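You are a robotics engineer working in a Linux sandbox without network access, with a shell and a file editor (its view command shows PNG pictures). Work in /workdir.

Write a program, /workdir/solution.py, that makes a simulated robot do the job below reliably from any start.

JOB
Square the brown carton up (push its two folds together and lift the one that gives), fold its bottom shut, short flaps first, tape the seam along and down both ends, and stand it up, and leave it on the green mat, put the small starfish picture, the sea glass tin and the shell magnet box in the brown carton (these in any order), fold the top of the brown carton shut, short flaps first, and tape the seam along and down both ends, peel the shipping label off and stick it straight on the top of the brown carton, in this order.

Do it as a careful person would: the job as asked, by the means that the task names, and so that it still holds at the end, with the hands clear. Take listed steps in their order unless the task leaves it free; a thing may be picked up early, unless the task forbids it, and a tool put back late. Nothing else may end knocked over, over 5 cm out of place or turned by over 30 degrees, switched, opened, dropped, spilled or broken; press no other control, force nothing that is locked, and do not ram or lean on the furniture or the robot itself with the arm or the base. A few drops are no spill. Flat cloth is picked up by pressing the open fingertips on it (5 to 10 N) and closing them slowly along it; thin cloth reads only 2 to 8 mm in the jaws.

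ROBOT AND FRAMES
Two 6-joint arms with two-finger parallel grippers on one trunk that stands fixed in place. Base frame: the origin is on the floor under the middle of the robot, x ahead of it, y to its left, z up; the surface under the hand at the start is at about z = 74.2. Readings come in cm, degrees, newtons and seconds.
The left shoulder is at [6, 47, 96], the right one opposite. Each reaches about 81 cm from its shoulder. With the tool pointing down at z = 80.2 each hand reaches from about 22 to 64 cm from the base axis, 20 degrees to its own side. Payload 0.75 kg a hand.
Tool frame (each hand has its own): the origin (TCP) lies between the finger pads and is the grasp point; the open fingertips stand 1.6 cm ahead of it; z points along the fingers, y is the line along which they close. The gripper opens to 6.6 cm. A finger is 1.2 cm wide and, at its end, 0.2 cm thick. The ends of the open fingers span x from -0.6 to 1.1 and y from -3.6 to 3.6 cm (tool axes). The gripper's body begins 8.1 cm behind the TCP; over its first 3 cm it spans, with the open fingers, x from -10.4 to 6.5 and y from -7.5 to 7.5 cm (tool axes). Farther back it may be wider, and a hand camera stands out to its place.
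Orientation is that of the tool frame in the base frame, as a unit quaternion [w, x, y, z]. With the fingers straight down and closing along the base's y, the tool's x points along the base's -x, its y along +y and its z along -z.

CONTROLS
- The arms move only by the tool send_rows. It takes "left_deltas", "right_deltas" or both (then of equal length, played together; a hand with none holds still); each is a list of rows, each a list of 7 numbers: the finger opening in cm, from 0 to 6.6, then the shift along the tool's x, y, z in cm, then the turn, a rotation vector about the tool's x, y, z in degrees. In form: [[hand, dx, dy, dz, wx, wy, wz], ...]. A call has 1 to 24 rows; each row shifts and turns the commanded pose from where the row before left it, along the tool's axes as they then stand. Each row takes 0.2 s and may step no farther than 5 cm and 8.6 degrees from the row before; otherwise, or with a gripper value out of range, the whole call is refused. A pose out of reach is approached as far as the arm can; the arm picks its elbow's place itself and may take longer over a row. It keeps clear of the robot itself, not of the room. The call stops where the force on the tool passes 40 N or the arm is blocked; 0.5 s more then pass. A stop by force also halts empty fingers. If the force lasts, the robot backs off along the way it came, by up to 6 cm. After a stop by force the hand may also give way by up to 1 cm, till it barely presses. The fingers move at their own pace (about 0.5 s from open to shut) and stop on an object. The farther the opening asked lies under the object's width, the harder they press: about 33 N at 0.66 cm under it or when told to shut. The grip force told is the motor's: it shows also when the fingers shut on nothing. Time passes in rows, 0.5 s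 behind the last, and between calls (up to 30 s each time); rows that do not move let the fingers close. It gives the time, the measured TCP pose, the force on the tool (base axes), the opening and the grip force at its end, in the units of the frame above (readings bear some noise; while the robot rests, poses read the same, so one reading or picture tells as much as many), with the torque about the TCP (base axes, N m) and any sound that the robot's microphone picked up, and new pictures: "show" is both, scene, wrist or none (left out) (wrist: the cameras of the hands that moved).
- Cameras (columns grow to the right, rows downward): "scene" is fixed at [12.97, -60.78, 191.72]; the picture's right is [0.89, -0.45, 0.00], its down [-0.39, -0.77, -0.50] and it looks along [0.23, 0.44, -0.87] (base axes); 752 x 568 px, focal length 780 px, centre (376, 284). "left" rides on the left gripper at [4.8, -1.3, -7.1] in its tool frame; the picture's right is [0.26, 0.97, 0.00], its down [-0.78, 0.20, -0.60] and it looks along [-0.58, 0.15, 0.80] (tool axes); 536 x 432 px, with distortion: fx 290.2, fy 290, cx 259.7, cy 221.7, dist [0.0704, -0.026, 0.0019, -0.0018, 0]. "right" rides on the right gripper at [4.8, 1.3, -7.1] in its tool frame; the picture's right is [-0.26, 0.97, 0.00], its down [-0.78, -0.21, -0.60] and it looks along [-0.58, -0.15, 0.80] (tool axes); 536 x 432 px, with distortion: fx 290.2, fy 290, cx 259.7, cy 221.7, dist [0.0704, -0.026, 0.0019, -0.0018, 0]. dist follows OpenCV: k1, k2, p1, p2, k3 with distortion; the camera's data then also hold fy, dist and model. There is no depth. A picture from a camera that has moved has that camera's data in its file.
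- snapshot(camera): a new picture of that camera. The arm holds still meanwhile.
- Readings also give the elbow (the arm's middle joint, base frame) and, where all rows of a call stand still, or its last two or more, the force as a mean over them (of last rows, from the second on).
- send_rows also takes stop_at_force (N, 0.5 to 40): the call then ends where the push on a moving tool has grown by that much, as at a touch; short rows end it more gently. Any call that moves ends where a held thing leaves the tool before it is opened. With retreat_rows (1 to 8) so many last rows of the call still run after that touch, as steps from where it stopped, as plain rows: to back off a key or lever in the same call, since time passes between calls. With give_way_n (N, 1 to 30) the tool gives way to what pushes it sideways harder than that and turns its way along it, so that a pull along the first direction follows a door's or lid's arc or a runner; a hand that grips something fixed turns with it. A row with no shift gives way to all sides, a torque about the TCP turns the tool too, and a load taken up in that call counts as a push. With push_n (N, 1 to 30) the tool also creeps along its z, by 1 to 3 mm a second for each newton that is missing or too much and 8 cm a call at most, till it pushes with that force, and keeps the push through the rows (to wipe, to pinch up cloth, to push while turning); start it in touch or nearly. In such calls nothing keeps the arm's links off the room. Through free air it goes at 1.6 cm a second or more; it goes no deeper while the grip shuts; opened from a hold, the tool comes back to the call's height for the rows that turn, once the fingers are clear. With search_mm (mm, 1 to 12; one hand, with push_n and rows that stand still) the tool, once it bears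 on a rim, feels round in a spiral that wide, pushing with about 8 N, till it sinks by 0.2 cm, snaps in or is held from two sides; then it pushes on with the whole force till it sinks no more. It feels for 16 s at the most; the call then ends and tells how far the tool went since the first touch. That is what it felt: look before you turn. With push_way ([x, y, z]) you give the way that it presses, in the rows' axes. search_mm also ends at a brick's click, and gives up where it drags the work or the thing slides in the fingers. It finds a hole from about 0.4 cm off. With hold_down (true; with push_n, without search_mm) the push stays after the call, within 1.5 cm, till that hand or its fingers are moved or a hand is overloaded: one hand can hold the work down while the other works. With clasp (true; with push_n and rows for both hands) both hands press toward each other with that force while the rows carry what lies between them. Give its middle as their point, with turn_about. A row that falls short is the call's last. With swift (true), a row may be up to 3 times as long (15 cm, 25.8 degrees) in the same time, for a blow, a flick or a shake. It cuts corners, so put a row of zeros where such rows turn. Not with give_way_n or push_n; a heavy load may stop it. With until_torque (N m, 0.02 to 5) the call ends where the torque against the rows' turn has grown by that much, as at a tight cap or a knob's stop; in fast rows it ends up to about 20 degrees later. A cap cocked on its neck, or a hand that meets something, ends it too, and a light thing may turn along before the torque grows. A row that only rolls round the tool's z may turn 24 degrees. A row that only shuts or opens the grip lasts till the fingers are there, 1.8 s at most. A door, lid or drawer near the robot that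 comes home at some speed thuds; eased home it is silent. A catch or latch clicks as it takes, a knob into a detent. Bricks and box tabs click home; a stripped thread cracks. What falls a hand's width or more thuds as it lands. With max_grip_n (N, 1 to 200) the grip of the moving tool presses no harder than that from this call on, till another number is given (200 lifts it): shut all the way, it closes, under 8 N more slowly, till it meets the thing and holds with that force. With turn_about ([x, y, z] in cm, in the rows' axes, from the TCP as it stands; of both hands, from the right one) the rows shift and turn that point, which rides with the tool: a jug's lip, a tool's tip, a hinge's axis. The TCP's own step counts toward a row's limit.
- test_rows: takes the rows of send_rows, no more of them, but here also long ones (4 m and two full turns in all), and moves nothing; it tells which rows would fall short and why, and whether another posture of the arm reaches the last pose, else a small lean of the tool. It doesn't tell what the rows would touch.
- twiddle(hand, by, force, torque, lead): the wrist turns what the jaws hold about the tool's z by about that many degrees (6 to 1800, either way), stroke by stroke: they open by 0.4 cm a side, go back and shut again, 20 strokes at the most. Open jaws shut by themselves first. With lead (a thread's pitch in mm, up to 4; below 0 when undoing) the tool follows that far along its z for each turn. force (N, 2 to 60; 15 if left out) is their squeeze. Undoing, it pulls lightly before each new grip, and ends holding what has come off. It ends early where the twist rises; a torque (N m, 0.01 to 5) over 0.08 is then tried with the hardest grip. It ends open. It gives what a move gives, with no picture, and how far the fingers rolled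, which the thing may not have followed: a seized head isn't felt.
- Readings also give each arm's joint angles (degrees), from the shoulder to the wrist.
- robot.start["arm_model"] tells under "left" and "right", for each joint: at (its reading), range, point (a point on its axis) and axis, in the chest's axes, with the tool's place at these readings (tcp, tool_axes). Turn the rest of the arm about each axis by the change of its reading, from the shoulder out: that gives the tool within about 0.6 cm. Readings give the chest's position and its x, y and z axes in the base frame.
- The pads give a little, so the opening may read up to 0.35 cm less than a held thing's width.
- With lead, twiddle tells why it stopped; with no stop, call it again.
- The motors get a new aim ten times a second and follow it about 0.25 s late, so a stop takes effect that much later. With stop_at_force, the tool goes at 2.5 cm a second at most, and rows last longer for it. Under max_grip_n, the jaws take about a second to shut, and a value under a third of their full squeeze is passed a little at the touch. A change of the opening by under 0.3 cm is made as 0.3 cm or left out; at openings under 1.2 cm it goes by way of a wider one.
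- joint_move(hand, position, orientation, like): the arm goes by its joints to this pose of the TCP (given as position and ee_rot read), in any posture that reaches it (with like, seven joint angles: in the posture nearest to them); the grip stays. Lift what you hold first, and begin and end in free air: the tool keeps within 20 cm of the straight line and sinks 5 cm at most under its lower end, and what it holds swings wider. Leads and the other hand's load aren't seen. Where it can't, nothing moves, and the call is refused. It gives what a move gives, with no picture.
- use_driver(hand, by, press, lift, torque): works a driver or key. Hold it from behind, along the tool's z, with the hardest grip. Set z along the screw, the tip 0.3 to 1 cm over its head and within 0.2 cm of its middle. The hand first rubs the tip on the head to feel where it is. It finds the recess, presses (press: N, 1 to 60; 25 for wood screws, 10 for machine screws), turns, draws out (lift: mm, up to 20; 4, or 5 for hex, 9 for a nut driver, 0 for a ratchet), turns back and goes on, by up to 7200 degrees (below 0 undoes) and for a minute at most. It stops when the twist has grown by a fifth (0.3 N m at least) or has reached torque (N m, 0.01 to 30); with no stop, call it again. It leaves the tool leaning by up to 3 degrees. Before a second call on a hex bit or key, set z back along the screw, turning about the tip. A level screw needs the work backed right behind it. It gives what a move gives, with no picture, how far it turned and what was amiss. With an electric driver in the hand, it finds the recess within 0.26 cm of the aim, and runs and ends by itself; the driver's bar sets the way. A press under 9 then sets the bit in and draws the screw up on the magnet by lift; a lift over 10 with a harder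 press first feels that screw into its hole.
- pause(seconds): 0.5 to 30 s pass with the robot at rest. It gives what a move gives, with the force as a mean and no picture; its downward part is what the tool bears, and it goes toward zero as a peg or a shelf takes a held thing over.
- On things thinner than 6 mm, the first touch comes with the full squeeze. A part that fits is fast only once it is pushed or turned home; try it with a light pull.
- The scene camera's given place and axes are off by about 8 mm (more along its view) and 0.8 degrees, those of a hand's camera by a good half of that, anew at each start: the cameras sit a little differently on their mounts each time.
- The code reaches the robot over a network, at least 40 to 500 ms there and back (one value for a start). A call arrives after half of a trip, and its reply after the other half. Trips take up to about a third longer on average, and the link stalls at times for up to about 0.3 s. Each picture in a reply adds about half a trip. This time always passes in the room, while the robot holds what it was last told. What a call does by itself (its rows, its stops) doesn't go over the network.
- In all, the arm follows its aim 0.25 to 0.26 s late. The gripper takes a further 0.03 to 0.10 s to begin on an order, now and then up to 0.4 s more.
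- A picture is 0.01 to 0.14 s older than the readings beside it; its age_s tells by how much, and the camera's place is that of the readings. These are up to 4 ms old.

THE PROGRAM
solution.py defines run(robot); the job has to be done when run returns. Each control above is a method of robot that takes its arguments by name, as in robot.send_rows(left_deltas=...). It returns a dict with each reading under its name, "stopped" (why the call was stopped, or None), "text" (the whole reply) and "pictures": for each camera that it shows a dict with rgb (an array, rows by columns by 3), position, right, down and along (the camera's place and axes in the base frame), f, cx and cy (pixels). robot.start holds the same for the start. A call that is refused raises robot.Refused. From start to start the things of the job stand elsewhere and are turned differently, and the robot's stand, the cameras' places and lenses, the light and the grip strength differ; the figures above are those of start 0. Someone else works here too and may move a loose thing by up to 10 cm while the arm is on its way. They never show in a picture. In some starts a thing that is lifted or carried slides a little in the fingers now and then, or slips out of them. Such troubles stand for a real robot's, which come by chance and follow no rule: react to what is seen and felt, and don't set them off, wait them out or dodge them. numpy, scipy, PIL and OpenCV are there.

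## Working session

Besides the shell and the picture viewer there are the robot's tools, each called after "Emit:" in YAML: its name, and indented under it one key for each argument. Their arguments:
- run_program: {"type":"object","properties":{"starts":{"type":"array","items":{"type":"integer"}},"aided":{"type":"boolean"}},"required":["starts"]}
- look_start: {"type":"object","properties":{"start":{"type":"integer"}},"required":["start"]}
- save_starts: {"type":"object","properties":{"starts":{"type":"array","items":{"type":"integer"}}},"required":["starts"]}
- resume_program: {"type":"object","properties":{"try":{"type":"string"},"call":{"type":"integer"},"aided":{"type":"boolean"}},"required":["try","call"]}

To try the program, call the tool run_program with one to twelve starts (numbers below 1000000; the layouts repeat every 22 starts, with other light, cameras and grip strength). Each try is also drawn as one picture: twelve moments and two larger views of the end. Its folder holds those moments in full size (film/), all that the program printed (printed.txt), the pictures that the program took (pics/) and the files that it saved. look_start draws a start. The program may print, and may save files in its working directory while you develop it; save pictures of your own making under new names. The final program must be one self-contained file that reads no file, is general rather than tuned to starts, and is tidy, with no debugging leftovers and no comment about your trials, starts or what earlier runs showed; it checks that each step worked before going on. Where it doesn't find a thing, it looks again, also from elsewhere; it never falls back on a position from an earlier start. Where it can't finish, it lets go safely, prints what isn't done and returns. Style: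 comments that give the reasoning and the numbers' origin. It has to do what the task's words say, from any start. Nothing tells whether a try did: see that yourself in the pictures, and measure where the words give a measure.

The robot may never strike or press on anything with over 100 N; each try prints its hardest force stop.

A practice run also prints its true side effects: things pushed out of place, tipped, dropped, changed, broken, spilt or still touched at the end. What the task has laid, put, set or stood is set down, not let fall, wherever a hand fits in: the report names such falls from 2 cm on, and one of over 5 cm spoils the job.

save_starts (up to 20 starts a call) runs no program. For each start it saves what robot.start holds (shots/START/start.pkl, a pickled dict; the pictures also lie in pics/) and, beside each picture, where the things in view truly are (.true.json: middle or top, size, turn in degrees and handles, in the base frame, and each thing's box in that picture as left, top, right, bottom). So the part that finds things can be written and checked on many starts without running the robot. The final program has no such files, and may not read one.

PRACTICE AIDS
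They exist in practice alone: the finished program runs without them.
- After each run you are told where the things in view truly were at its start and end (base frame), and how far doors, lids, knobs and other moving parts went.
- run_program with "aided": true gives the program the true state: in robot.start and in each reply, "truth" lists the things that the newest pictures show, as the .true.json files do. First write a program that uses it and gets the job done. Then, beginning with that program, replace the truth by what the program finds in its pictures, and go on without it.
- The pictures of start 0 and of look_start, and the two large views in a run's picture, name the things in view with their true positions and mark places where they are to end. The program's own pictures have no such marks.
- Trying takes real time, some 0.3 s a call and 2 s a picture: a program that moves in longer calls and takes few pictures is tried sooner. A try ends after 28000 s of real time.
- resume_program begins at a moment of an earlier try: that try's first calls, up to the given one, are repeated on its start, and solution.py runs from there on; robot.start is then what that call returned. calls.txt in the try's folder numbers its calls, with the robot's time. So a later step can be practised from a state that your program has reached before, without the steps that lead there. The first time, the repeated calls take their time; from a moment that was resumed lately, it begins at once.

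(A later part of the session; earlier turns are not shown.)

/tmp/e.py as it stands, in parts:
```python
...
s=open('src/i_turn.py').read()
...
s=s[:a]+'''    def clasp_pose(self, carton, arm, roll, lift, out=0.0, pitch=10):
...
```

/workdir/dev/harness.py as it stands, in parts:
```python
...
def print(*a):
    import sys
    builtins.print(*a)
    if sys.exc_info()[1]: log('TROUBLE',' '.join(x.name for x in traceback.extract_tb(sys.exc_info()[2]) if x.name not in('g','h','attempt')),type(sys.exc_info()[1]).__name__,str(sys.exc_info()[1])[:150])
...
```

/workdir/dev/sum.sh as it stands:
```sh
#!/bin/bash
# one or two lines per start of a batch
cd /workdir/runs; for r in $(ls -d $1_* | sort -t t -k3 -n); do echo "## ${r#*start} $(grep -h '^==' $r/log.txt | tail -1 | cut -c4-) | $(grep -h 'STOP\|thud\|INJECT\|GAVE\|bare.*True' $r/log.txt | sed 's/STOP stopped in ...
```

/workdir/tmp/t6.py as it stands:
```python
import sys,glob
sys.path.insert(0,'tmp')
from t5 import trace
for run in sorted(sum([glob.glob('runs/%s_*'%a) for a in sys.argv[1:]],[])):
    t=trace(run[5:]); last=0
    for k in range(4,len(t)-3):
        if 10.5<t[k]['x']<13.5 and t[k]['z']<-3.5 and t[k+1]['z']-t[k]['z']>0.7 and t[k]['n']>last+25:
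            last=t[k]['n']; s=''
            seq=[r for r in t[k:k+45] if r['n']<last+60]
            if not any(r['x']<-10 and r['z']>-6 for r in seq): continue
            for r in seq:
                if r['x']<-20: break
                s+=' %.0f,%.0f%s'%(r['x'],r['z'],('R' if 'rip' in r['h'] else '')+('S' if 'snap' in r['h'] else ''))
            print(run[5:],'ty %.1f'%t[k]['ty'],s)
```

Emit:
run_program:
  starts: [45,52,58,59,60,61,62,63,69,77,79,39]
  aided: true

```text
start 45: the program ran to its end; ended at 1848 s after 897 calls; force stops 0; side effects: none; picture: runs/084_start45/film.png
truly, at the start (base frame, cm): green mat top [42.8, -1.5, 74.2], turned -90.0 degrees; small starfish picture middle [38.2, 24.7, 75.7], turned 41.0 degrees; brown carton inside top [42.4, -3.4, 82.0], turned -98.0 degrees; shell magnet box middle [48.2, 39.5, 75.6], turned 144.0 degrees; shipping label middle [64.7, 28.0, 81.5], turned -97.0 degrees; brown carton front bottom flap middle [38.0, -2.7, 74.4], turned to 0.0 degrees (shut 90.0, open 0.0); brown carton left bottom flap middle [38.9, 0.7, 75.0], turned to 0.0 degrees (shut 90.0, open 0.0); brown carton back bottom flap middle [35.9, -17.6, 75.3], turned to 0.0 degrees (shut 90.0, open 0.0); brown carton right bottom flap middle [35.8, -21.1, 74.6], turned to -0.0 degrees (shut 90.0, open 0.0); label feeder middle [67.3, 27.7, 77.7], turned -97.0 degrees; brown carton left wall middle [47.1, -0.5, 75.0], turned to 2.0 degrees (shut 90.0, open 0.0); brown carton back wall middle [44.4, -18.8, 75.3], turned to 178.0 degrees (shut 90.0, open 0.0); brown carton right wall middle [43.9, -22.3, 74.6], turned to 2.0 degrees (shut 90.0, open 0.0); brown carton left top flap middle [55.2, -1.7, 75.0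], turned to 0.0 degrees (shut 90.0, open 0.0); brown carton front top flap middle [55.1, -5.2, 74.4], turned to 0.0 degrees (shut 90.0, open 0.0); brown carton back top flap middle [53.0, -20.1, 75.3], turned to 0.0 degrees (shut 90.0, open 0.0)
truly, at the end (base frame, cm): brown carton middle [48.1, 2.2, 79.2], turned -58.0 degrees; shipping label middle [41.7, -1.7, 84.2], turned -148.0 degrees
truly, parts that move: brown carton front bottom flap turns from 90 (shut) to 0 (open) degrees: 0 at the start, -5.7 to 90.3 on the way, 90 at the end; brown carton left bottom flap turns from 90 (shut) to 0 (open) degrees: 0 at the start, -0.9 to 141.2 on the way, 89.7 at the end; brown carton back bottom flap turns from 90 (shut) to 0 (open) degrees: 0 at the start, -4.6 to 90.3 on the way, 90 at the end; brown carton right bottom flap turns from 90 (shut) to 0 (open) degrees: -0 at the start, -1.6 to 141.9 on the way, 89.7 at the end; brown carton left wall turns from 90 (shut) to 0 (open) degrees: 2 at the start, 2 to 127.9 on the way, 89.5 at the end; brown carton back wall turns from 90 (shut) to 0 (open) degrees: 178 at the start, 52.1 to 178 on the way, 90.5 at the end; brown carton right wall turns from 90 (shut) to 0 (open) degrees: 2 at the start, 2 to 127.9 on the way, 89.5 at the end; brown carton left top flap turns from 90 (shut) to 0 (open) degrees: 0 at the start, -1.5 to 135.5 on the way, 89.9 at the end

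start 52: the program ran to its end; ended at 1705 s after 878 calls; force stops 0; side effects: none; picture: runs/084_start52/film.png
truly, at the start (base frame, cm): brown carton middle [43.1, -3.3, 74.4], turned -115.0 degrees; green mat top [42.8, -1.5, 74.2], turned -90.0 degrees; small starfish picture middle [38.7, 35.8, 75.6], turned 94.0 degrees; brown carton inside top [39.3, -1.5, 82.0], turned -115.0 degrees; sea glass tin middle [28.2, 27.5, 75.8], turned 57.0 degrees; shell magnet box middle [54.1, 34.1, 75.6], turned 95.0 degrees; shipping label middle [66.0, 25.1, 81.5], turned -74.0 degrees; brown carton left bottom flap middle [37.1, 3.4, 75.0], turned to 0.0 degrees (shut 90.0, open 0.0); brown carton back bottom flap middle [28.8, -13.1, 75.3], turned to 0.0 degrees (shut 90.0, open 0.0); brown carton front bottom flap middle [35.3, 0.4, 74.4], turned to 0.0 degrees (shut 90.0, open 0.0); brown carton back wall middle [36.6, -16.8, 75.3], turned to 178.0 degrees (shut 90.0, open 0.0); brown carton left wall middle [44.6, -0.1, 75.0], turned to 2.0 degrees (shut 90.0, open 0.0); brown carton right wall middle [35.1, -20.0, 74.6], turned to 2.0 degrees (shut 90.0, open 0.0); brown carton back top flap middle [44.4, -20.6, 75.3], turned to 0.0 degrees (shut 90.0, open 0.0); brown carton left top flap middle [52.0, -3.7, 75.0], turned to 0.0 degrees (shut 90.0, open 0.0); brown carton front top flap middle [50.8, -7.0, 74.4], turned to 0.0 degrees (shut 90.0, open 0.0)
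truly, at the end (base frame, cm): brown carton middle [48.3, 2.0, 79.2], turned -57.0 degrees; shipping label middle [42.2, -1.8, 84.2], turned -147.0 degrees
truly, parts that move: brown carton left bottom flap turns from 90 (shut) to 0 (open) degrees: 0 at the start, -1.1 to 143.3 on the way, 89.7 at the end; brown carton back bottom flap turns from 90 (shut) to 0 (open) degrees: 0 at the start, -4 to 90.3 on the way, 90 at the end; brown carton front bottom flap turns from 90 (shut) to 0 (open) degrees: 0 at the start, -3.9 to 90.4 on the way, 90 at the end; brown carton back wall turns from 90 (shut) to 0 (open) degrees: 178 at the start, 54.8 to 178 on the way, 90.6 at the end; brown carton left wall turns from 90 (shut) to 0 (open) degrees: 2 at the start, 2 to 125.2 on the way, 89.4 at the end; brown carton right wall turns from 90 (shut) to 0 (open) degrees: 2 at the start, 2 to 125.2 on the way, 89.4 at the end; brown carton back top flap turns from 90 (shut) to 0 (open) degrees: 0 at the start, -109.2 to 90.3 on the way, 90.1 at the end; brown carton left top flap turns from 90 (shut) to 0 (open) degrees: 0 at the start, -1.3 to 135.5 on the way, 89.9 at the end

start 58: the program ran to its end; ended at 1937 s after 956 calls; force stops 0; side effects: none; picture: runs/084_start58/film.png
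truly, at the start (base frame, cm): green mat top [42.8, -1.5, 74.2], turned -90.0 degrees; small starfish picture middle [26.0, 40.8, 75.6], turned 90.0 degrees; brown carton inside top [35.6, -3.1, 82.0], turned -93.0 degrees; sea glass tin middle [29.5, 30.0, 75.8], turned -157.0 degrees; shell magnet box middle [58.7, 40.2, 75.6], turned -13.0 degrees; shipping label middle [58.2, 28.5, 81.5], turned -95.0 degrees; label feeder middle [60.8, 28.2, 77.7], turned -95.0 degrees; brown carton left bottom flap middle [31.8, 0.6, 75.0], turned to 0.0 degrees (shut 90.0, open 0.0); brown carton front bottom flap middle [31.2, -2.9, 74.4], turned to 0.0 degrees (shut 90.0, open 0.0); brown carton left wall middle [40.0, 0.2, 75.0], turned to 2.0 degrees (shut 90.0, open 0.0); brown carton back bottom flap middle [30.5, -17.9, 75.3], turned to 0.0 degrees (shut 90.0, open 0.0); brown carton back wall middle [39.1, -18.3, 75.3], turned to 178.0 degrees (shut 90.0, open 0.0); brown carton right bottom flap middle [30.7, -21.4, 74.6], turned to -0.0 degrees (shut 90.0, open 0.0); brown carton left top flap middle [48.2, -0.2, 75.0], turned to 0.0 degrees (shut 90.0, open 0.0); brown carton front top flap middle [48.5, -3.7, 74.4], turned to 0.0 degrees (shut 90.0, open 0.0); brown carton right wall middle [39.0, -21.8, 74.6], turned to 2.0 degrees (shut 90.0, open 0.0)
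truly, at the end (base frame, cm): brown carton middle [48.2, 2.0, 79.2], turned -57.0 degrees; shipping label middle [41.8, -2.1, 84.2], turned -148.0 degrees
truly, parts that move: brown carton left bottom flap turns from 90 (shut) to 0 (open) degrees: 0 at the start, -1.5 to 141 on the way, 89.7 at the end; brown carton front bottom flap turns from 90 (shut) to 0 (open) degrees: 0 at the start, -3.3 to 90.3 on the way, 90 at the end; brown carton left wall turns from 90 (shut) to 0 (open) degrees: 2 at the start, 2 to 125.6 on the way, 89.9 at the end; brown carton back bottom flap turns from 90 (shut) to 0 (open) degrees: 0 at the start, -6.9 to 90.3 on the way, 90 at the end; brown carton back wall turns from 90 (shut) to 0 (open) degrees: 178 at the start, 54.4 to 178 on the way, 90.1 at the end; brown carton right bottom flap turns from 90 (shut) to 0 (open) degrees: -0 at the start, -1.2 to 142.1 on the way, 89.7 at the end; brown carton left top flap turns from 90 (shut) to 0 (open) degrees: 0 at the start, -2.3 to 135.5 on the way, 90 at the end; brown carton front top flap turns from 90 (shut) to 0 (open) degrees: 0 at the start, -107.6 to 90.3 on the way, 90.3 at the end

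start 59: the program ran to its end; ended at 1652 s after 895 calls; force stops 0; side effects: none; picture: runs/084_start59/film.png
truly, at the start (base frame, cm): brown carton middle [44.1, -5.3, 74.4], turned -108.0 degrees; green mat top [47.8, -6.5, 74.2], turned -90.0 degrees; small starfish picture middle [44.9, 22.7, 75.6], turned -11.0 degrees; brown carton inside top [40.1, -4.0, 82.0], turned -108.0 degrees; sea glass tin middle [34.0, 24.7, 75.8], turned -68.0 degrees; shell magnet box middle [43.9, 32.1, 75.6], turned 165.0 degrees; shipping label middle [58.0, 25.9, 81.5], turned -56.0 degrees; label feeder middle [60.1, 27.3, 77.7], turned -56.0 degrees; brown carton front bottom flap middle [35.9, -2.6, 74.4], turned to 0.0 degrees (shut 90.0, open 0.0); brown carton left bottom flap middle [37.3, 0.6, 75.0], turned to 0.0 degrees (shut 90.0, open 0.0); brown carton back bottom flap middle [31.3, -16.9, 75.3], turned to 0.0 degrees (shut 90.0, open 0.0); brown carton right bottom flap middle [30.6, -20.3, 74.6], turned to -0.0 degrees (shut 90.0, open 0.0); brown carton left wall middle [45.2, -1.9, 75.0], turned to 2.0 degrees (shut 90.0, open 0.0); brown carton back wall middle [39.5, -19.5, 75.3], turned to 178.0 degrees (shut 90.0, open 0.0); brown carton right wall middle [38.4, -22.9, 74.6], turned to 2.0 degrees (shut 90.0, open 0.0); brown carton left top flap middle [53.0, -4.4, 75.0], turned to 0.0 degrees (shut 90.0, open 0.0)
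truly, at the end (base frame, cm): brown carton middle [52.5, -2.6, 79.2], turned -55.0 degrees; shipping label middle [46.3, -6.5, 84.2], turned -145.0 degrees
truly, parts that move: brown carton front bottom flap turns from 90 (shut) to 0 (open) degrees: 0 at the start, -3.1 to 90.3 on the way, 90 at the end; brown carton left bottom flap turns from 90 (shut) to 0 (open) degrees: 0 at the start, -1.6 to 142.4 on the way, 89.7 at the end; brown carton back bottom flap turns from 90 (shut) to 0 (open) degrees: 0 at the start, -4 to 90.3 on the way, 90 at the end; brown carton right bottom flap turns from 90 (shut) to 0 (open) degrees: -0 at the start, -0.9 to 143.3 on the way, 89.7 at the end; brown carton left wall turns from 90 (shut) to 0 (open) degrees: 2 at the start, 2 to 126.5 on the way, 89.7 at the end; brown carton back wall turns from 90 (shut) to 0 (open) degrees: 178 at the start, 53.5 to 178 on the way, 90.3 at the end; brown carton right wall turns from 90 (shut) to 0 (open) degrees: 2 at the start, 2 to 96.3 on the way, 89.7 at the end; brown carton left top flap turns from 90 (shut) to 0 (open) degrees: 0 at the start, -1.4 to 135.4 on the way, 89.9 at the end

start 60: the program ran to its end; ended at 1817 s after 897 calls; force stops 0; side effects: none; picture: runs/084_start60/film.png
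truly, at the start (base frame, cm): brown carton middle [46.1, -0.5, 74.4], turned -100.0 degrees; green mat top [47.8, -6.5, 74.2], turned -90.0 degrees; small starfish picture middle [46.1, 23.8, 75.6], turned -167.0 degrees; brown carton inside top [42.0, 0.3, 82.0], turned -100.0 degrees; sea glass tin middle [30.5, 36.9, 75.8], turned -88.0 degrees; shell magnet box middle [45.3, 34.6, 75.6], turned -84.0 degrees; shipping label middle [58.3, 25.9, 81.5], turned -86.0 degrees; brown carton back bottom flap middle [34.9, -13.7, 75.3], turned to 0.0 degrees (shut 90.0, open 0.0); brown carton front bottom flap middle [37.6, 1.1, 74.4], turned to 0.0 degrees (shut 90.0, open 0.0); brown carton left bottom flap middle [38.6, 4.5, 75.0], turned to 0.0 degrees (shut 90.0, open 0.0); brown carton right bottom flap middle [34.7, -17.2, 74.6], turned to -0.0 degrees (shut 90.0, open 0.0); brown carton back wall middle [43.4, -15.2, 75.3], turned to 178.0 degrees (shut 90.0, open 0.0); brown carton left wall middle [46.8, 3.0, 75.0], turned to 2.0 degrees (shut 90.0, open 0.0); brown carton right wall middle [42.8, -18.7, 74.6], turned to 2.0 degrees (shut 90.0, open 0.0); brown carton back top flap middle [51.9, -16.8, 75.3], turned to 0.0 degrees (shut 90.0, open 0.0); brown carton front top flap middle [54.6, -2.0, 74.4], turned to 0.0 degrees (shut 90.0, open 0.0)
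truly, at the end (base frame, cm): brown carton middle [53.3, -3.4, 79.2], turned -59.0 degrees; shipping label middle [46.3, -7.4, 84.2], turned -149.0 degrees
truly, parts that move: brown carton back bottom flap turns from 90 (shut) to 0 (open) degrees: 0 at the start, -7.9 to 90.3 on the way, 90 at the end; brown carton front bottom flap turns from 90 (shut) to 0 (open) degrees: 0 at the start, -3.1 to 90.3 on the way, 90 at the end; brown carton left bottom flap turns from 90 (shut) to 0 (open) degrees: 0 at the start, 0 to 143.3 on the way, 89.7 at the end; brown carton right bottom flap turns from 90 (shut) to 0 (open) degrees: -0 at the start, -1 to 143.6 on the way, 89.7 at the end; brown carton back wall turns from 90 (shut) to 0 (open) degrees: 178 at the start, 55.8 to 178 on the way, 90.2 at the end; brown carton left wall turns from 90 (shut) to 0 (open) degrees: 2 at the start, 2 to 124.2 on the way, 89.8 at the end; brown carton right wall turns from 90 (shut) to 0 (open) degrees: 2 at the start, 2 to 124.2 on the way, 89.8 at the end; brown carton back top flap turns from 90 (shut) to 0 (open) degrees: 0 at the start, -108.1 to 90.3 on the way, 90.2 at the end

start 61: the program ran to its end; ended at 1823 s after 928 calls; force stops 0; side effects: none; picture: runs/084_start61/film.png
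truly, at the start (base frame, cm): brown carton middle [46.0, -0.2, 74.4], turned -97.0 degrees; green mat top [47.8, -6.5, 74.2], turned -90.0 degrees; small starfish picture middle [65.2, 37.0, 75.6], turned -107.0 degrees; sea glass tin middle [31.9, 31.3, 75.8], turned -121.0 degrees; shell magnet box middle [50.1, 37.3, 75.6], turned 76.0 degrees; shipping label middle [69.1, 20.8, 81.5], turned -96.0 degrees; brown carton back bottom flap middle [35.6, -14.0, 75.3], turned to 0.0 degrees (shut 90.0, open 0.0); brown carton right bottom flap middle [35.6, -17.5, 74.6], turned to -0.0 degrees (shut 90.0, open 0.0); brown carton back wall middle [44.2, -15.0, 75.3], turned to 178.0 degrees (shut 90.0, open 0.0); brown carton front bottom flap middle [37.4, 0.9, 74.4], turned to 0.0 degrees (shut 90.0, open 0.0); brown carton left bottom flap middle [38.2, 4.3, 75.0], turned to 0.0 degrees (shut 90.0, open 0.0); brown carton right wall middle [43.8, -18.5, 74.6], turned to 2.0 degrees (shut 90.0, open 0.0); brown carton left wall middle [46.4, 3.3, 75.0], turned to 2.0 degrees (shut 90.0, open 0.0); brown carton back top flap middle [52.8, -16.1, 75.3], turned to 0.0 degrees (shut 90.0, open 0.0); brown carton right top flap middle [52.0, -19.5, 74.6], turned to -0.0 degrees (shut 90.0, open 0.0); brown carton front top flap middle [54.6, -1.2, 74.4], turned to 0.0 degrees (shut 90.0, open 0.0)
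truly, at the end (base frame, cm): brown carton middle [52.6, -2.5, 79.2], turned -59.0 degrees; shipping label middle [45.9, -6.7, 84.2], turned -149.0 degrees
truly, parts that move: brown carton back bottom flap turns from 90 (shut) to 0 (open) degrees: 0 at the start, -8.1 to 90.3 on the way, 90 at the end; brown carton right bottom flap turns from 90 (shut) to 0 (open) degrees: -0 at the start, -1.6 to 143.7 on the way, 89.7 at the end; brown carton back wall turns from 90 (shut) to 0 (open) degrees: 178 at the start, 55.4 to 178 on the way, 90.2 at the end; brown carton front bottom flap turns from 90 (shut) to 0 (open) degrees: 0 at the start, -3.8 to 90.3 on the way, 90 at the end; brown carton left bottom flap turns from 90 (shut) to 0 (open) degrees: 0 at the start, -0.4 to 142.9 on the way, 89.7 at the end; brown carton right wall turns from 90 (shut) to 0 (open) degrees: 2 at the start, 2 to 124.6 on the way, 89.8 at the end; brown carton left wall turns from 90 (shut) to 0 (open) degrees: 2 at the start, 2 to 124.6 on the way, 89.8 at the end; brown carton back top flap turns from 90 (shut) to 0 (open) degrees: 0 at the start, -113.3 to 90.3 on the way, 90.2 at the end

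start 62: the program ran to its end; ended at 1696 s after 910 calls; force stops 0; side effects: none; picture: runs/084_start62/film.png
truly, at the start (base frame, cm): brown carton middle [48.2, 3.7, 74.4], turned -104.0 degrees; green mat top [42.8, -1.5, 74.2], turned -90.0 degrees; small starfish picture middle [39.5, 33.1, 75.6], turned -62.0 degrees; brown carton inside top [44.1, 4.7, 82.0], turned -104.0 degrees; sea glass tin middle [40.5, 45.2, 75.8], turned 135.0 degrees; shell magnet box middle [28.1, 31.2, 75.6], turned 142.0 degrees; shipping label middle [56.5, 29.3, 81.5], turned -113.0 degrees; brown carton back bottom flap middle [36.2, -8.8, 75.3], turned to 0.0 degrees (shut 90.0, open 0.0); brown carton front bottom flap middle [39.8, 5.8, 74.4], turned to 0.0 degrees (shut 90.0, open 0.0); brown carton back wall middle [44.5, -10.9, 75.3], turned to 178.0 degrees (shut 90.0, open 0.0); brown carton left bottom flap middle [41.0, 9.1, 75.0], turned to 0.0 degrees (shut 90.0, open 0.0); brown carton left wall middle [49.0, 7.1, 75.0], turned to 2.0 degrees (shut 90.0, open 0.0); brown carton back top flap middle [52.9, -13.0, 75.3], turned to 0.0 degrees (shut 90.0, open 0.0); brown carton front top flap middle [56.5, 1.6, 74.4], turned to 0.0 degrees (shut 90.0, open 0.0); brown carton left top flap middle [57.0, 5.1, 75.0], turned to 0.0 degrees (shut 90.0, open 0.0); label feeder middle [58.9, 28.3, 77.7], turned -113.0 degrees
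truly, at the end (base frame, cm): brown carton middle [47.9, 2.7, 79.2], turned -57.0 degrees; shipping label middle [41.8, -1.3, 84.2], turned -146.0 degrees
truly, parts that move: brown carton back bottom flap turns from 90 (shut) to 0 (open) degrees: 0 at the start, -4.9 to 90.3 on the way, 90 at the end; brown carton front bottom flap turns from 90 (shut) to 0 (open) degrees: 0 at the start, -4.4 to 90.3 on the way, 90 at the end; brown carton back wall turns from 90 (shut) to 0 (open) degrees: 178 at the start, 54.6 to 178 on the way, 91 at the end; brown carton left bottom flap turns from 90 (shut) to 0 (open) degrees: 0 at the start, 0 to 144.7 on the way, 89.7 at the end; brown carton left wall turns from 90 (shut) to 0 (open) degrees: 2 at the start, 2 to 125.4 on the way, 89 at the end; brown carton back top flap turns from 90 (shut) to 0 (open) degrees: 0 at the start, -107.3 to 90.3 on the way, 90.2 at the end; brown carton front top flap turns from 90 (shut) to 0 (open) degrees: 0 at the start, -109.1 to 90.3 on the way, 90.2 at the end; brown carton left top flap turns from 90 (shut) to 0 (open) degrees: 0 at the start, 0 to 135.5 on the way, 89.9 at the end

start 63: the program ran to its end; ended at 2087 s after 930 calls; force stops 0; side effects: none; picture: runs/084_start63/film.png
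truly, at the start (base frame, cm): green mat top [42.8, -1.5, 74.2], turned -90.0 degrees; small starfish picture middle [43.0, 29.3, 75.6], turned -148.0 degrees; brown carton inside top [42.5, 7.7, 82.0], turned -113.0 degrees; sea glass tin middle [34.6, 41.6, 75.8], turned 145.0 degrees; shell magnet box middle [29.5, 25.5, 75.6], turned 100.0 degrees; shipping label middle [58.1, 30.9, 81.5], turned -81.0 degrees; brown carton back bottom flap middle [32.5, -4.3, 75.3], turned to 0.0 degrees (shut 90.0, open 0.0); brown carton right bottom flap middle [31.5, -7.7, 74.6], turned to -0.0 degrees (shut 90.0, open 0.0); brown carton back wall middle [40.5, -7.7, 75.3], turned to 178.0 degrees (shut 90.0, open 0.0); brown carton right wall middle [39.1, -11.0, 74.6], turned to 2.0 degrees (shut 90.0, open 0.0); brown carton front bottom flap middle [38.4, 9.5, 74.4], turned to 0.0 degrees (shut 90.0, open 0.0); brown carton left bottom flap middle [40.2, 12.5, 75.0], turned to 0.0 degrees (shut 90.0, open 0.0); brown carton back top flap middle [48.4, -11.1, 75.3], turned to 0.0 degrees (shut 90.0, open 0.0); brown carton right top flap middle [46.7, -14.2, 74.6], turned to -0.0 degrees (shut 90.0, open 0.0); brown carton left wall middle [47.7, 9.3, 75.0], turned to 2.0 degrees (shut 90.0, open 0.0); brown carton front top flap middle [54.3, 2.7, 74.4], turned to 0.0 degrees (shut 90.0, open 0.0)
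truly, at the end (base frame, cm): brown carton middle [47.8, 2.4, 79.2], turned -57.0 degrees; shipping label middle [41.5, -1.4, 84.2], turned -148.0 degrees
truly, parts that move: brown carton back bottom flap turns from 90 (shut) to 0 (open) degrees: 0 at the start, -5.8 to 90.3 on the way, 90 at the end; brown carton right bottom flap turns from 90 (shut) to 0 (open) degrees: -0 at the start, -1.8 to 144.4 on the way, 89.7 at the end; brown carton back wall turns from 90 (shut) to 0 (open) degrees: 178 at the start, 52.7 to 178 on the way, 90.3 at the end; brown carton right wall turns from 90 (shut) to 0 (open) degrees: 2 at the start, 2 to 127.3 on the way, 89.7 at the end; brown carton front bottom flap turns from 90 (shut) to 0 (open) degrees: 0 at the start, -3.5 to 90.3 on the way, 90 at the end; brown carton left bottom flap turns from 90 (shut) to 0 (open) degrees: 0 at the start, -0.8 to 143.8 on the way, 89.7 at the end; brown carton back top flap turns from 90 (shut) to 0 (open) degrees: 0 at the start, -110 to 90.3 on the way, 90.1 at the end; brown carton right top flap turns from 90 (shut) to 0 (open) degrees: -0 at the start, -1.4 to 136.9 on the way, 89.9 at the end

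start 69: the program ran to its end; ended at 1906 s after 914 calls; force stops 0; side effects: none; picture: runs/084_start69/film.png
truly, at the start (base frame, cm): brown carton middle [46.1, -3.0, 74.4], turned -112.0 degrees; green mat top [42.8, -1.5, 74.2], turned -90.0 degrees; small starfish picture middle [28.0, 27.9, 75.6], turned 35.0 degrees; brown carton inside top [42.3, -1.4, 82.0], turned -112.0 degrees; sea glass tin middle [40.2, 39.9, 75.8], turned -37.0 degrees; shell magnet box middle [47.4, 26.9, 75.6], turned 166.0 degrees; shipping label middle [67.1, 25.9, 81.5], turned -105.0 degrees; brown carton front bottom flap middle [38.2, 0.3, 74.4], turned to 0.0 degrees (shut 90.0, open 0.0); brown carton left bottom flap middle [39.9, 3.4, 75.0], turned to 0.0 degrees (shut 90.0, open 0.0); brown carton back bottom flap middle [32.5, -13.5, 75.3], turned to 0.0 degrees (shut 90.0, open 0.0); brown carton left wall middle [47.5, 0.3, 75.0], turned to 2.0 degrees (shut 90.0, open 0.0); brown carton back wall middle [40.4, -16.8, 75.3], turned to 178.0 degrees (shut 90.0, open 0.0); brown carton right bottom flap middle [31.5, -16.9, 74.6], turned to -0.0 degrees (shut 90.0, open 0.0); brown carton right wall middle [39.1, -20.1, 74.6], turned to 2.0 degrees (shut 90.0, open 0.0); brown carton left top flap middle [55.1, -2.8, 75.0], turned to 0.0 degrees (shut 90.0, open 0.0); brown carton front top flap middle [54.1, -6.2, 74.4], turned to 0.0 degrees (shut 90.0, open 0.0)
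truly, at the end (base frame, cm): shipping label middle [41.7, -1.8, 84.2], turned -148.0 degrees
truly, parts that move: brown carton front bottom flap turns from 90 (shut) to 0 (open) degrees: 0 at the start, -4.2 to 90.3 on the way, 90 at the end; brown carton left bottom flap turns from 90 (shut) to 0 (open) degrees: 0 at the start, -1.4 to 143.6 on the way, 89.7 at the end; brown carton back bottom flap turns from 90 (shut) to 0 (open) degrees: 0 at the start, -5.2 to 90.3 on the way, 90 at the end; brown carton left wall turns from 90 (shut) to 0 (open) degrees: 2 at the start, 2 to 126.4 on the way, 89.5 at the end; brown carton back wall turns from 90 (shut) to 0 (open) degrees: 178 at the start, 53.6 to 178 on the way, 90.5 at the end; brown carton right bottom flap turns from 90 (shut) to 0 (open) degrees: -0 at the start, -1.2 to 144.5 on the way, 89.7 at the end; brown carton right wall turns from 90 (shut) to 0 (open) degrees: 2 at the start, 2 to 126.4 on the way, 89.5 at the end; brown carton left top flap turns from 90 (shut) to 0 (open) degrees: 0 at the start, -3.8 to 135.4 on the way, 90 at the end

start 77: the program ran to its end; ended at 2211 s after 1216 calls; force stops 0; side effects: none; picture: runs/084_start77/film.png
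truly, at the start (base frame, cm): brown carton middle [46.2, -2.1, 74.4], turned -84.0 degrees; green mat top [47.8, -6.5, 74.2], turned -90.0 degrees; small starfish picture middle [49.4, 43.0, 75.6], turned -138.0 degrees; brown carton inside top [42.0, -2.6, 82.0], turned -84.0 degrees; sea glass tin middle [40.4, 26.8, 75.8], turned -147.0 degrees; shell magnet box middle [51.3, 27.5, 75.6], turned -33.0 degrees; shipping label middle [62.7, 25.6, 81.5], turned -68.0 degrees; brown carton left bottom flap middle [37.6, 0.5, 75.0], turned to 0.0 degrees (shut 90.0, open 0.0); brown carton front bottom flap middle [37.6, -3.0, 74.4], turned to 0.0 degrees (shut 90.0, open 0.0); brown carton back bottom flap middle [39.2, -17.9, 75.3], turned to 0.0 degrees (shut 90.0, open 0.0); brown carton left wall middle [45.8, 1.4, 75.0], turned to 2.0 degrees (shut 90.0, open 0.0); brown carton right bottom flap middle [40.0, -21.4, 74.6], turned to -0.0 degrees (shut 90.0, open 0.0); brown carton back wall middle [47.8, -17.0, 75.3], turned to 178.0 degrees (shut 90.0, open 0.0); brown carton left top flap middle [54.0, 2.3, 75.0], turned to 0.0 degrees (shut 90.0, open 0.0); label feeder middle [65.1, 26.6, 77.7], turned -68.0 degrees; brown carton right wall middle [48.2, -20.5, 74.6], turned to 2.0 degrees (shut 90.0, open 0.0)
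truly, at the end (base frame, cm): brown carton middle [53.2, -3.3, 79.2], turned -58.0 degrees; shipping label middle [47.1, -7.1, 84.2], turned -150.0 degrees
truly, parts that move: brown carton left bottom flap turns from 90 (shut) to 0 (open) degrees: 0 at the start, -0.5 to 141.8 on the way, 89.7 at the end; brown carton front bottom flap turns from 90 (shut) to 0 (open) degrees: 0 at the start, -2.9 to 90.4 on the way, 90 at the end; brown carton back bottom flap turns from 90 (shut) to 0 (open) degrees: 0 at the start, -4.9 to 90.4 on the way, 90 at the end; brown carton left wall turns from 90 (shut) to 0 (open) degrees: 2 at the start, 2 to 126.9 on the way, 89.9 at the end; brown carton right bottom flap turns from 90 (shut) to 0 (open) degrees: -0 at the start, -1.5 to 143.1 on the way, 89.7 at the end; brown carton back wall turns from 90 (shut) to 0 (open) degrees: 178 at the start, 53.1 to 178 on the way, 90.1 at the end; brown carton left top flap turns from 90 (shut) to 0 (open) degrees: 0 at the start, -2.2 to 135.5 on the way, 90 at the end; brown carton right wall turns from 90 (shut) to 0 (open) degrees: 2 at the start, 2 to 126.9 on the way, 89.9 at the end
Trouble on the way to fold: the roller did not meet the carton.

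start 79: the program ran to its end; ended at 1873 s after 988 calls; force stops 0; side effects: none; picture: runs/084_start79/film.png
truly, at the start (base frame, cm): brown carton middle [38.5, 3.3, 74.4], turned -83.0 degrees; green mat top [37.8, -1.5, 74.2], turned -90.0 degrees; small starfish picture middle [36.7, 28.8, 75.6], turned 48.0 degrees; brown carton inside top [34.3, 2.8, 82.0], turned -83.0 degrees; sea glass tin middle [24.5, 46.6, 75.8], turned 160.0 degrees; shell magnet box middle [37.8, 42.9, 75.6], turned 3.0 degrees; shipping label middle [54.4, 30.7, 81.5], turned -97.0 degrees; brown carton left bottom flap middle [29.9, 5.7, 75.0], turned to 0.0 degrees (shut 90.0, open 0.0); brown carton front bottom flap middle [30.0, 2.2, 74.4], turned to 0.0 degrees (shut 90.0, open 0.0); brown carton left wall middle [38.1, 6.7, 75.0], turned to 2.0 degrees (shut 90.0, open 0.0); brown carton back bottom flap middle [31.8, -12.7, 75.3], turned to 0.0 degrees (shut 90.0, open 0.0); brown carton back wall middle [40.3, -11.6, 75.3], turned to 178.0 degrees (shut 90.0, open 0.0); brown carton left top flap middle [46.3, 7.7, 75.0], turned to 0.0 degrees (shut 90.0, open 0.0); brown carton front top flap middle [47.1, 4.3, 74.4], turned to 0.0 degrees (shut 90.0, open 0.0); brown carton back top flap middle [48.9, -10.6, 75.3], turned to 0.0 degrees (shut 90.0, open 0.0); label feeder middle [57.0, 30.4, 77.7], turned -97.0 degrees
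truly, at the end (base frame, cm): brown carton middle [43.1, 2.5, 79.2], turned -57.0 degrees; shipping label middle [36.5, -1.7, 84.2], turned -148.0 degrees
truly, parts that move: brown carton left bottom flap turns from 90 (shut) to 0 (open) degrees: 0 at the start, -0.9 to 141.8 on the way, 89.7 at the end; brown carton front bottom flap turns from 90 (shut) to 0 (open) degrees: 0 at the start, -4.3 to 90.3 on the way, 90 at the end; brown carton left wall turns from 90 (shut) to 0 (open) degrees: 2 at the start, 2 to 126.3 on the way, 89.5 at the end; brown carton back bottom flap turns from 90 (shut) to 0 (open) degrees: 0 at the start, -8 to 90.3 on the way, 90 at the end; brown carton back wall turns from 90 (shut) to 0 (open) degrees: 178 at the start, 53.7 to 178 on the way, 90.5 at the end; brown carton left top flap turns from 90 (shut) to 0 (open) degrees: 0 at the start, -1.2 to 135.9 on the way, 89.9 at the end; brown carton front top flap turns from 90 (shut) to 0 (open) degrees: 0 at the start, -100.2 to 90.3 on the way, 90.2 at the end; brown carton back top flap turns from 90 (shut) to 0 (open) degrees: 0 at the start, -107.3 to 90.3 on the way, 90 at the end

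start 39: the program ran to its end; ended at 1705 s after 930 calls; force stops 0; side effects: none; picture: runs/084_start39/film.png
truly, at the start (base frame, cm): brown carton middle [46.0, -0.2, 74.4], turned -97.0 degrees; green mat top [47.8, -6.5, 74.2], turned -90.0 degrees; small starfish picture middle [65.2, 37.0, 75.6], turned -107.0 degrees; brown carton inside top [41.8, 0.4, 82.0], turned -97.0 degrees; sea glass tin middle [31.9, 31.3, 75.8], turned -121.0 degrees; shell magnet box middle [50.1, 37.3, 75.6], turned 76.0 degrees; shipping label middle [69.1, 20.8, 81.5], turned -96.0 degrees; brown carton back bottom flap middle [35.6, -14.0, 75.3], turned to 0.0 degrees (shut 90.0, open 0.0); brown carton front bottom flap middle [37.4, 0.9, 74.4], turned to 0.0 degrees (shut 90.0, open 0.0); brown carton left bottom flap middle [38.2, 4.3, 75.0], turned to 0.0 degrees (shut 90.0, open 0.0); brown carton right bottom flap middle [35.6, -17.5, 74.6], turned to -0.0 degrees (shut 90.0, open 0.0); brown carton back wall middle [44.2, -15.0, 75.3], turned to 178.0 degrees (shut 90.0, open 0.0); brown carton left wall middle [46.4, 3.3, 75.0], turned to 2.0 degrees (shut 90.0, open 0.0); brown carton right wall middle [43.8, -18.5, 74.6], turned to 2.0 degrees (shut 90.0, open 0.0); brown carton back top flap middle [52.8, -16.1, 75.3], turned to 0.0 degrees (shut 90.0, open 0.0); brown carton left top flap middle [54.6, 2.3, 75.0], turned to 0.0 degrees (shut 90.0, open 0.0)
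truly, at the end (base frame, cm): brown carton middle [52.7, -2.6, 79.2], turned -59.0 degrees; shipping label middle [46.0, -6.0, 84.2], turned -148.0 degrees
truly, parts that move: brown carton back bottom flap turns from 90 (shut) to 0 (open) degrees: 0 at the start, -5.1 to 90.3 on the way, 90 at the end; brown carton front bottom flap turns from 90 (shut) to 0 (open) degrees: 0 at the start, -1.8 to 90.3 on the way, 90 at the end; brown carton left bottom flap turns from 90 (shut) to 0 (open) degrees: 0 at the start, -0.1 to 144.7 on the way, 89.7 at the end; brown carton right bottom flap turns from 90 (shut) to 0 (open) degrees: -0 at the start, -0.7 to 144.3 on the way, 89.7 at the end; brown carton back wall turns from 90 (shut) to 0 (open) degrees: 178 at the start, 52.5 to 178 on the way, 90.3 at the end; brown carton left wall turns from 90 (shut) to 0 (open) degrees: 2 at the start, 2 to 127.5 on the way, 89.7 at the end; brown carton right wall turns from 90 (shut) to 0 (open) degrees: 2 at the start, 2 to 127.5 on the way, 89.7 at the end; brown carton back top flap turns from 90 (shut) to 0 (open) degrees: 0 at the start, -110.5 to 90.3 on the way, 90.2 at the end
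```

```bash
cd /workdir; dev/sum.sh 084 | cut -c1-200; python3 tmp/t6.py 084 | sed 's/ -1[234],\(-1\|7[89]\|8[56]\)\b//g' | cut -c1-190; cat > tmp/ends.py <<'E'
import sys,glob,cv2,numpy as np,os
run=sys.argv[1]; ims=[]
for d in sorted(glob.glob(f'/workdir/runs/{run}_start*'),key=lambda s:int(s.split('start')[1])):
    f=cv2.imread(d+'/film.png'); 
    if not ims: print(f.shape)
    im=cv2.imread(sorted(glob.glob(d+'/film/*'))[-1]); cv2.putText(im,d.split('start')[1],(5,30),0,1,(255,255,255),2); ims.append(im)
while len(ims)%3: ims.append(0*ims[0])
cv2.imwrite('/workdir/tmp/m.png',np.vstack([np.hstack(ims[i:i+3]) for i in range(0,len(ims),3)]))
E
python3 tmp/ends.py 084
```

```text
## 39 end call 929 t 1705 | 
## 45 end call 896 t 1848 | 
## 52 end call 877 t 1705 | 
## 58 end call 953 t 1937 | 777  8 (right: LEFT;
## 59 end call 894 t 1652 | 
## 60 end call 896 t 1817 | 
## 61 end call 927 t 1823 | 
## 62 end call 910 t 1696 | 
## 63 end call 928 t 2086 | 
## 69 end call 913 t 1906 | 
## 77 end call 1215 t 2211 | 
close_end _tape tape_up tape_seam tape_far_end find_wall Trouble the roller did not meet the carton
## 79 end call 988 t 1873 | 
084_start39 ty 0.3  12,-4 12,-3R 12,-3 12,-0R 12,0 13,3 10,2 10,3 10,2R 4,1R 4,1 -1,1R -1,1 -1,1 -6,1R -6,1 -9,1R -12,1R -13,-0R -12,-4R -14,-5 -19,-5
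084_start45 ty 1.3  13,-4R 13,-3R 13,-3 13,-1R 10,3 10,3 10,1R 4,1R 4,1 4,1 -1,1R -1,1 -0,1 -6,1R -6,1 -10,1R -11,1 -12,-1R -12,-0 -12,-0 -12,-4R -13,-5 -18,-5
084_start52 ty 0.4  13,-4R 12,-3R 12,-3 12,-1 13,-0R 14,-2 12,-3R 12,-1R 12,4 10,3 9,3 10,2R 4,1R 4,1 4,1 -1,1R -1,1 -0,1 -6,1R -6,1 -10,1R -12,1 -13,-0R -12,-4R -13,-5 -19,-5
084_start58 ty 0.1  13,-5R 12,-3R 12,-3 13,-0R 12,1 13,3 11,2 10,3 10,1R 4,1R 4,1 4,1 -1,1R -1,1 -0,1 -6,1 -10,1R -12,0 -12,-1R -12,-0 -12,-4R -13,-4R -19,-4
084_start58 ty -0.3  12,-4 12,-3 12,-3 12,-1R 12,2R 11,4 9,3 9,3 10,2R 3,1R 3,1 -1,1R -1,1 -1,1 -6,1R -6,1 -10,1R -12,1 -13,-0R -12,-5R -14,-5RS -19,-5
084_start59 ty -1.3  13,-4R 13,-3 12,-3 12,-0R 12,2R 13,3 10,3 10,3 10,2 5,2R 4,1 -1,1R -1,1 -0,88 -0,88 -6,88R -6,88 -10,88R -12,87 -13,86R -12,82R -14,82 -19,82
084_start59 ty -0.6  12,-4R 12,-3 12,-3 12,-3 12,-1R 11,3R 11,5 9,3 9,3 10,1 3,1R 4,1 4,1 -1,1R -1,1 -1,80 -6,80R -6,80 -11,80R -12,80 -13,79R -12,75RS -14,75 -19,75
084_start60 ty -0.5  13,-4R 13,-3R 13,-0R 12,1 13,3 11,3 10,3 10,1R 4,1R 4,1 -1,1R -1,1 -0,1 -6,1R -6,1 -10,1R -12,1 -12,-0R -12,-4R -13,-5 -19,-5
084_start60 ty -0.3  13,-4R 12,-3R 12,-3 12,-0R 12,2 13,4 10,3 10,3 10,2R 4,1R 4,1R -1,1R -0,1 -0,1 -6,1 -10,1R -12,1 -13,-0R -13,-4R -13,-5RS -19,-5
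084_start61 ty 0.1  12,-5 12,-3R 13,3 10,3 10,3 10,1R 4,1R 4,1 -1,1R -1,1 -1,88 -6,88R -6,88 -10,88R -12,87 -12,86R -12,83R -13,82 -19,82 -16,94
084_start62 ty -0.7  13,-4 12,-3R 12,-3 12,-3 12,-0 13,-0 13,-3 12,-3 12,-1 13,-0 13,-3 12,-3 12,-3 12,-1 13,-0 13,-3 12,-1R 12,2R 12,4 9,3 9,3 10,1 4,1R 4,1 -1,1R -1,1 -0,1 -6,1R -5,1 -9,1R
084_start62 ty -1.2  12,-4R 12,-3R 12,-3 12,-3 12,-0R 11,2 12,4 10,3 10,3 10,1R 4,1R 4,1 -0,1R -0,1 0,1R -5,1R -5,1 -9,1R -11,1R -12,-0R -12,-5RS -13,-5 -18,-5
084_start63 ty 0.5  12,-5 12,-3R 12,-3 12,-1R 12,-0 12,3R 10,2 10,2 10,1 10,1 4,1R 4,1 4,1 -1,1R -1,1 -1,1 -6,1R -6,1 -10,1R -11,1 -13,-1R -13,-2 -13,-2 -12,-4R -13,-5 -19,-5
084_start63 ty 0.2  12,-4R 12,-3R 12,-3 12,-3 12,-0R 12,1 13,3 10,3 10,3 10,1R 4,1R 4,1 -1,1R -1,1 -0,80 -6,80R -6,80 -9,80R -12,80 -13,79R -12,75R -14,74RS -19,74
084_start69 ty 0.2  13,-4R 12,-3R 12,-3 12,-3 12,-0R 12,2R 12,4 10,3 10,3 10,1 4,1R 4,1 -1,1R -1,1 -0,1 -6,1R -6,1 -6,1 -10,1R -12,1 -13,-1R -12,-4R -13,-5 -19,-5
084_start69 ty -0.2  12,-4R 12,-3 12,-3 12,-3 12,-1R 11,3R 9,3 9,3 10,1R 4,1R 4,1R -1,1R -1,1 -0,80 -6,80R -6,80 -10,80R -11,80 -12,79R -12,75R -13,74RS -19,75
084_start77 ty -0.6  13,-4R 13,-3R 13,-3 13,-0R 12,1 13,3 11,3R 10,4 11,3 5,4R 5,4 -0,4R -0,4 -0,4 -6,4R -6,4 -10,4R -12,3 -14,2 -15,1 -15,0 -13,-0 -13,-0 -13,-0 -13,-0 -12,-0 -11,-0 -11,-1 
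084_start77 ty 0.5  13,-4R 12,-3R 12,-3 12,0R 12,1 13,3 10,3 10,3 10,2R 4,2R 4,1 -1,2R -1,1 -1,2 -6,1R -6,1 -10,2R -12,1 -13,-0R -13,-4R -14,-5 -19,-4
084_start77 ty -0.5  13,-4R 12,-3 12,-3R 12,-3 12,-1 13,4 10,3 10,3 10,1R 4,1R 4,1 -1,1R -1,1 -1,1 -6,1R -6,1 -9,1R -12,1 -13,-0R -13,-4R -14,-5RS -19,-4
084_start79 ty -0.8  12,-4 12,-3R 12,-3 12,-0R 12,2 13,3 10,3 10,3 10,1R 5,1R 5,1 -0,1R -0,1 0,88 -5,88 -5,88 0,89 1,88 -5,88R -5,88 -9,88R -11,88R -12,82 -13,83 -12,82 -13,82 -12,82 -13,83 
084_start79 ty -0.6  12,-4R 12,-3R 12,-3 12,-3 12,-0R 11,2 12,4 10,3 10,3 10,1R 4,1R 4,1 -0,1R -0,1 0,80R -5,80R -5,80 -9,80R -12,80R -12,79R -13,75 -13,75 -13,75 -12,75R -13,74RS -19,74
(1000, 1280, 3)
```

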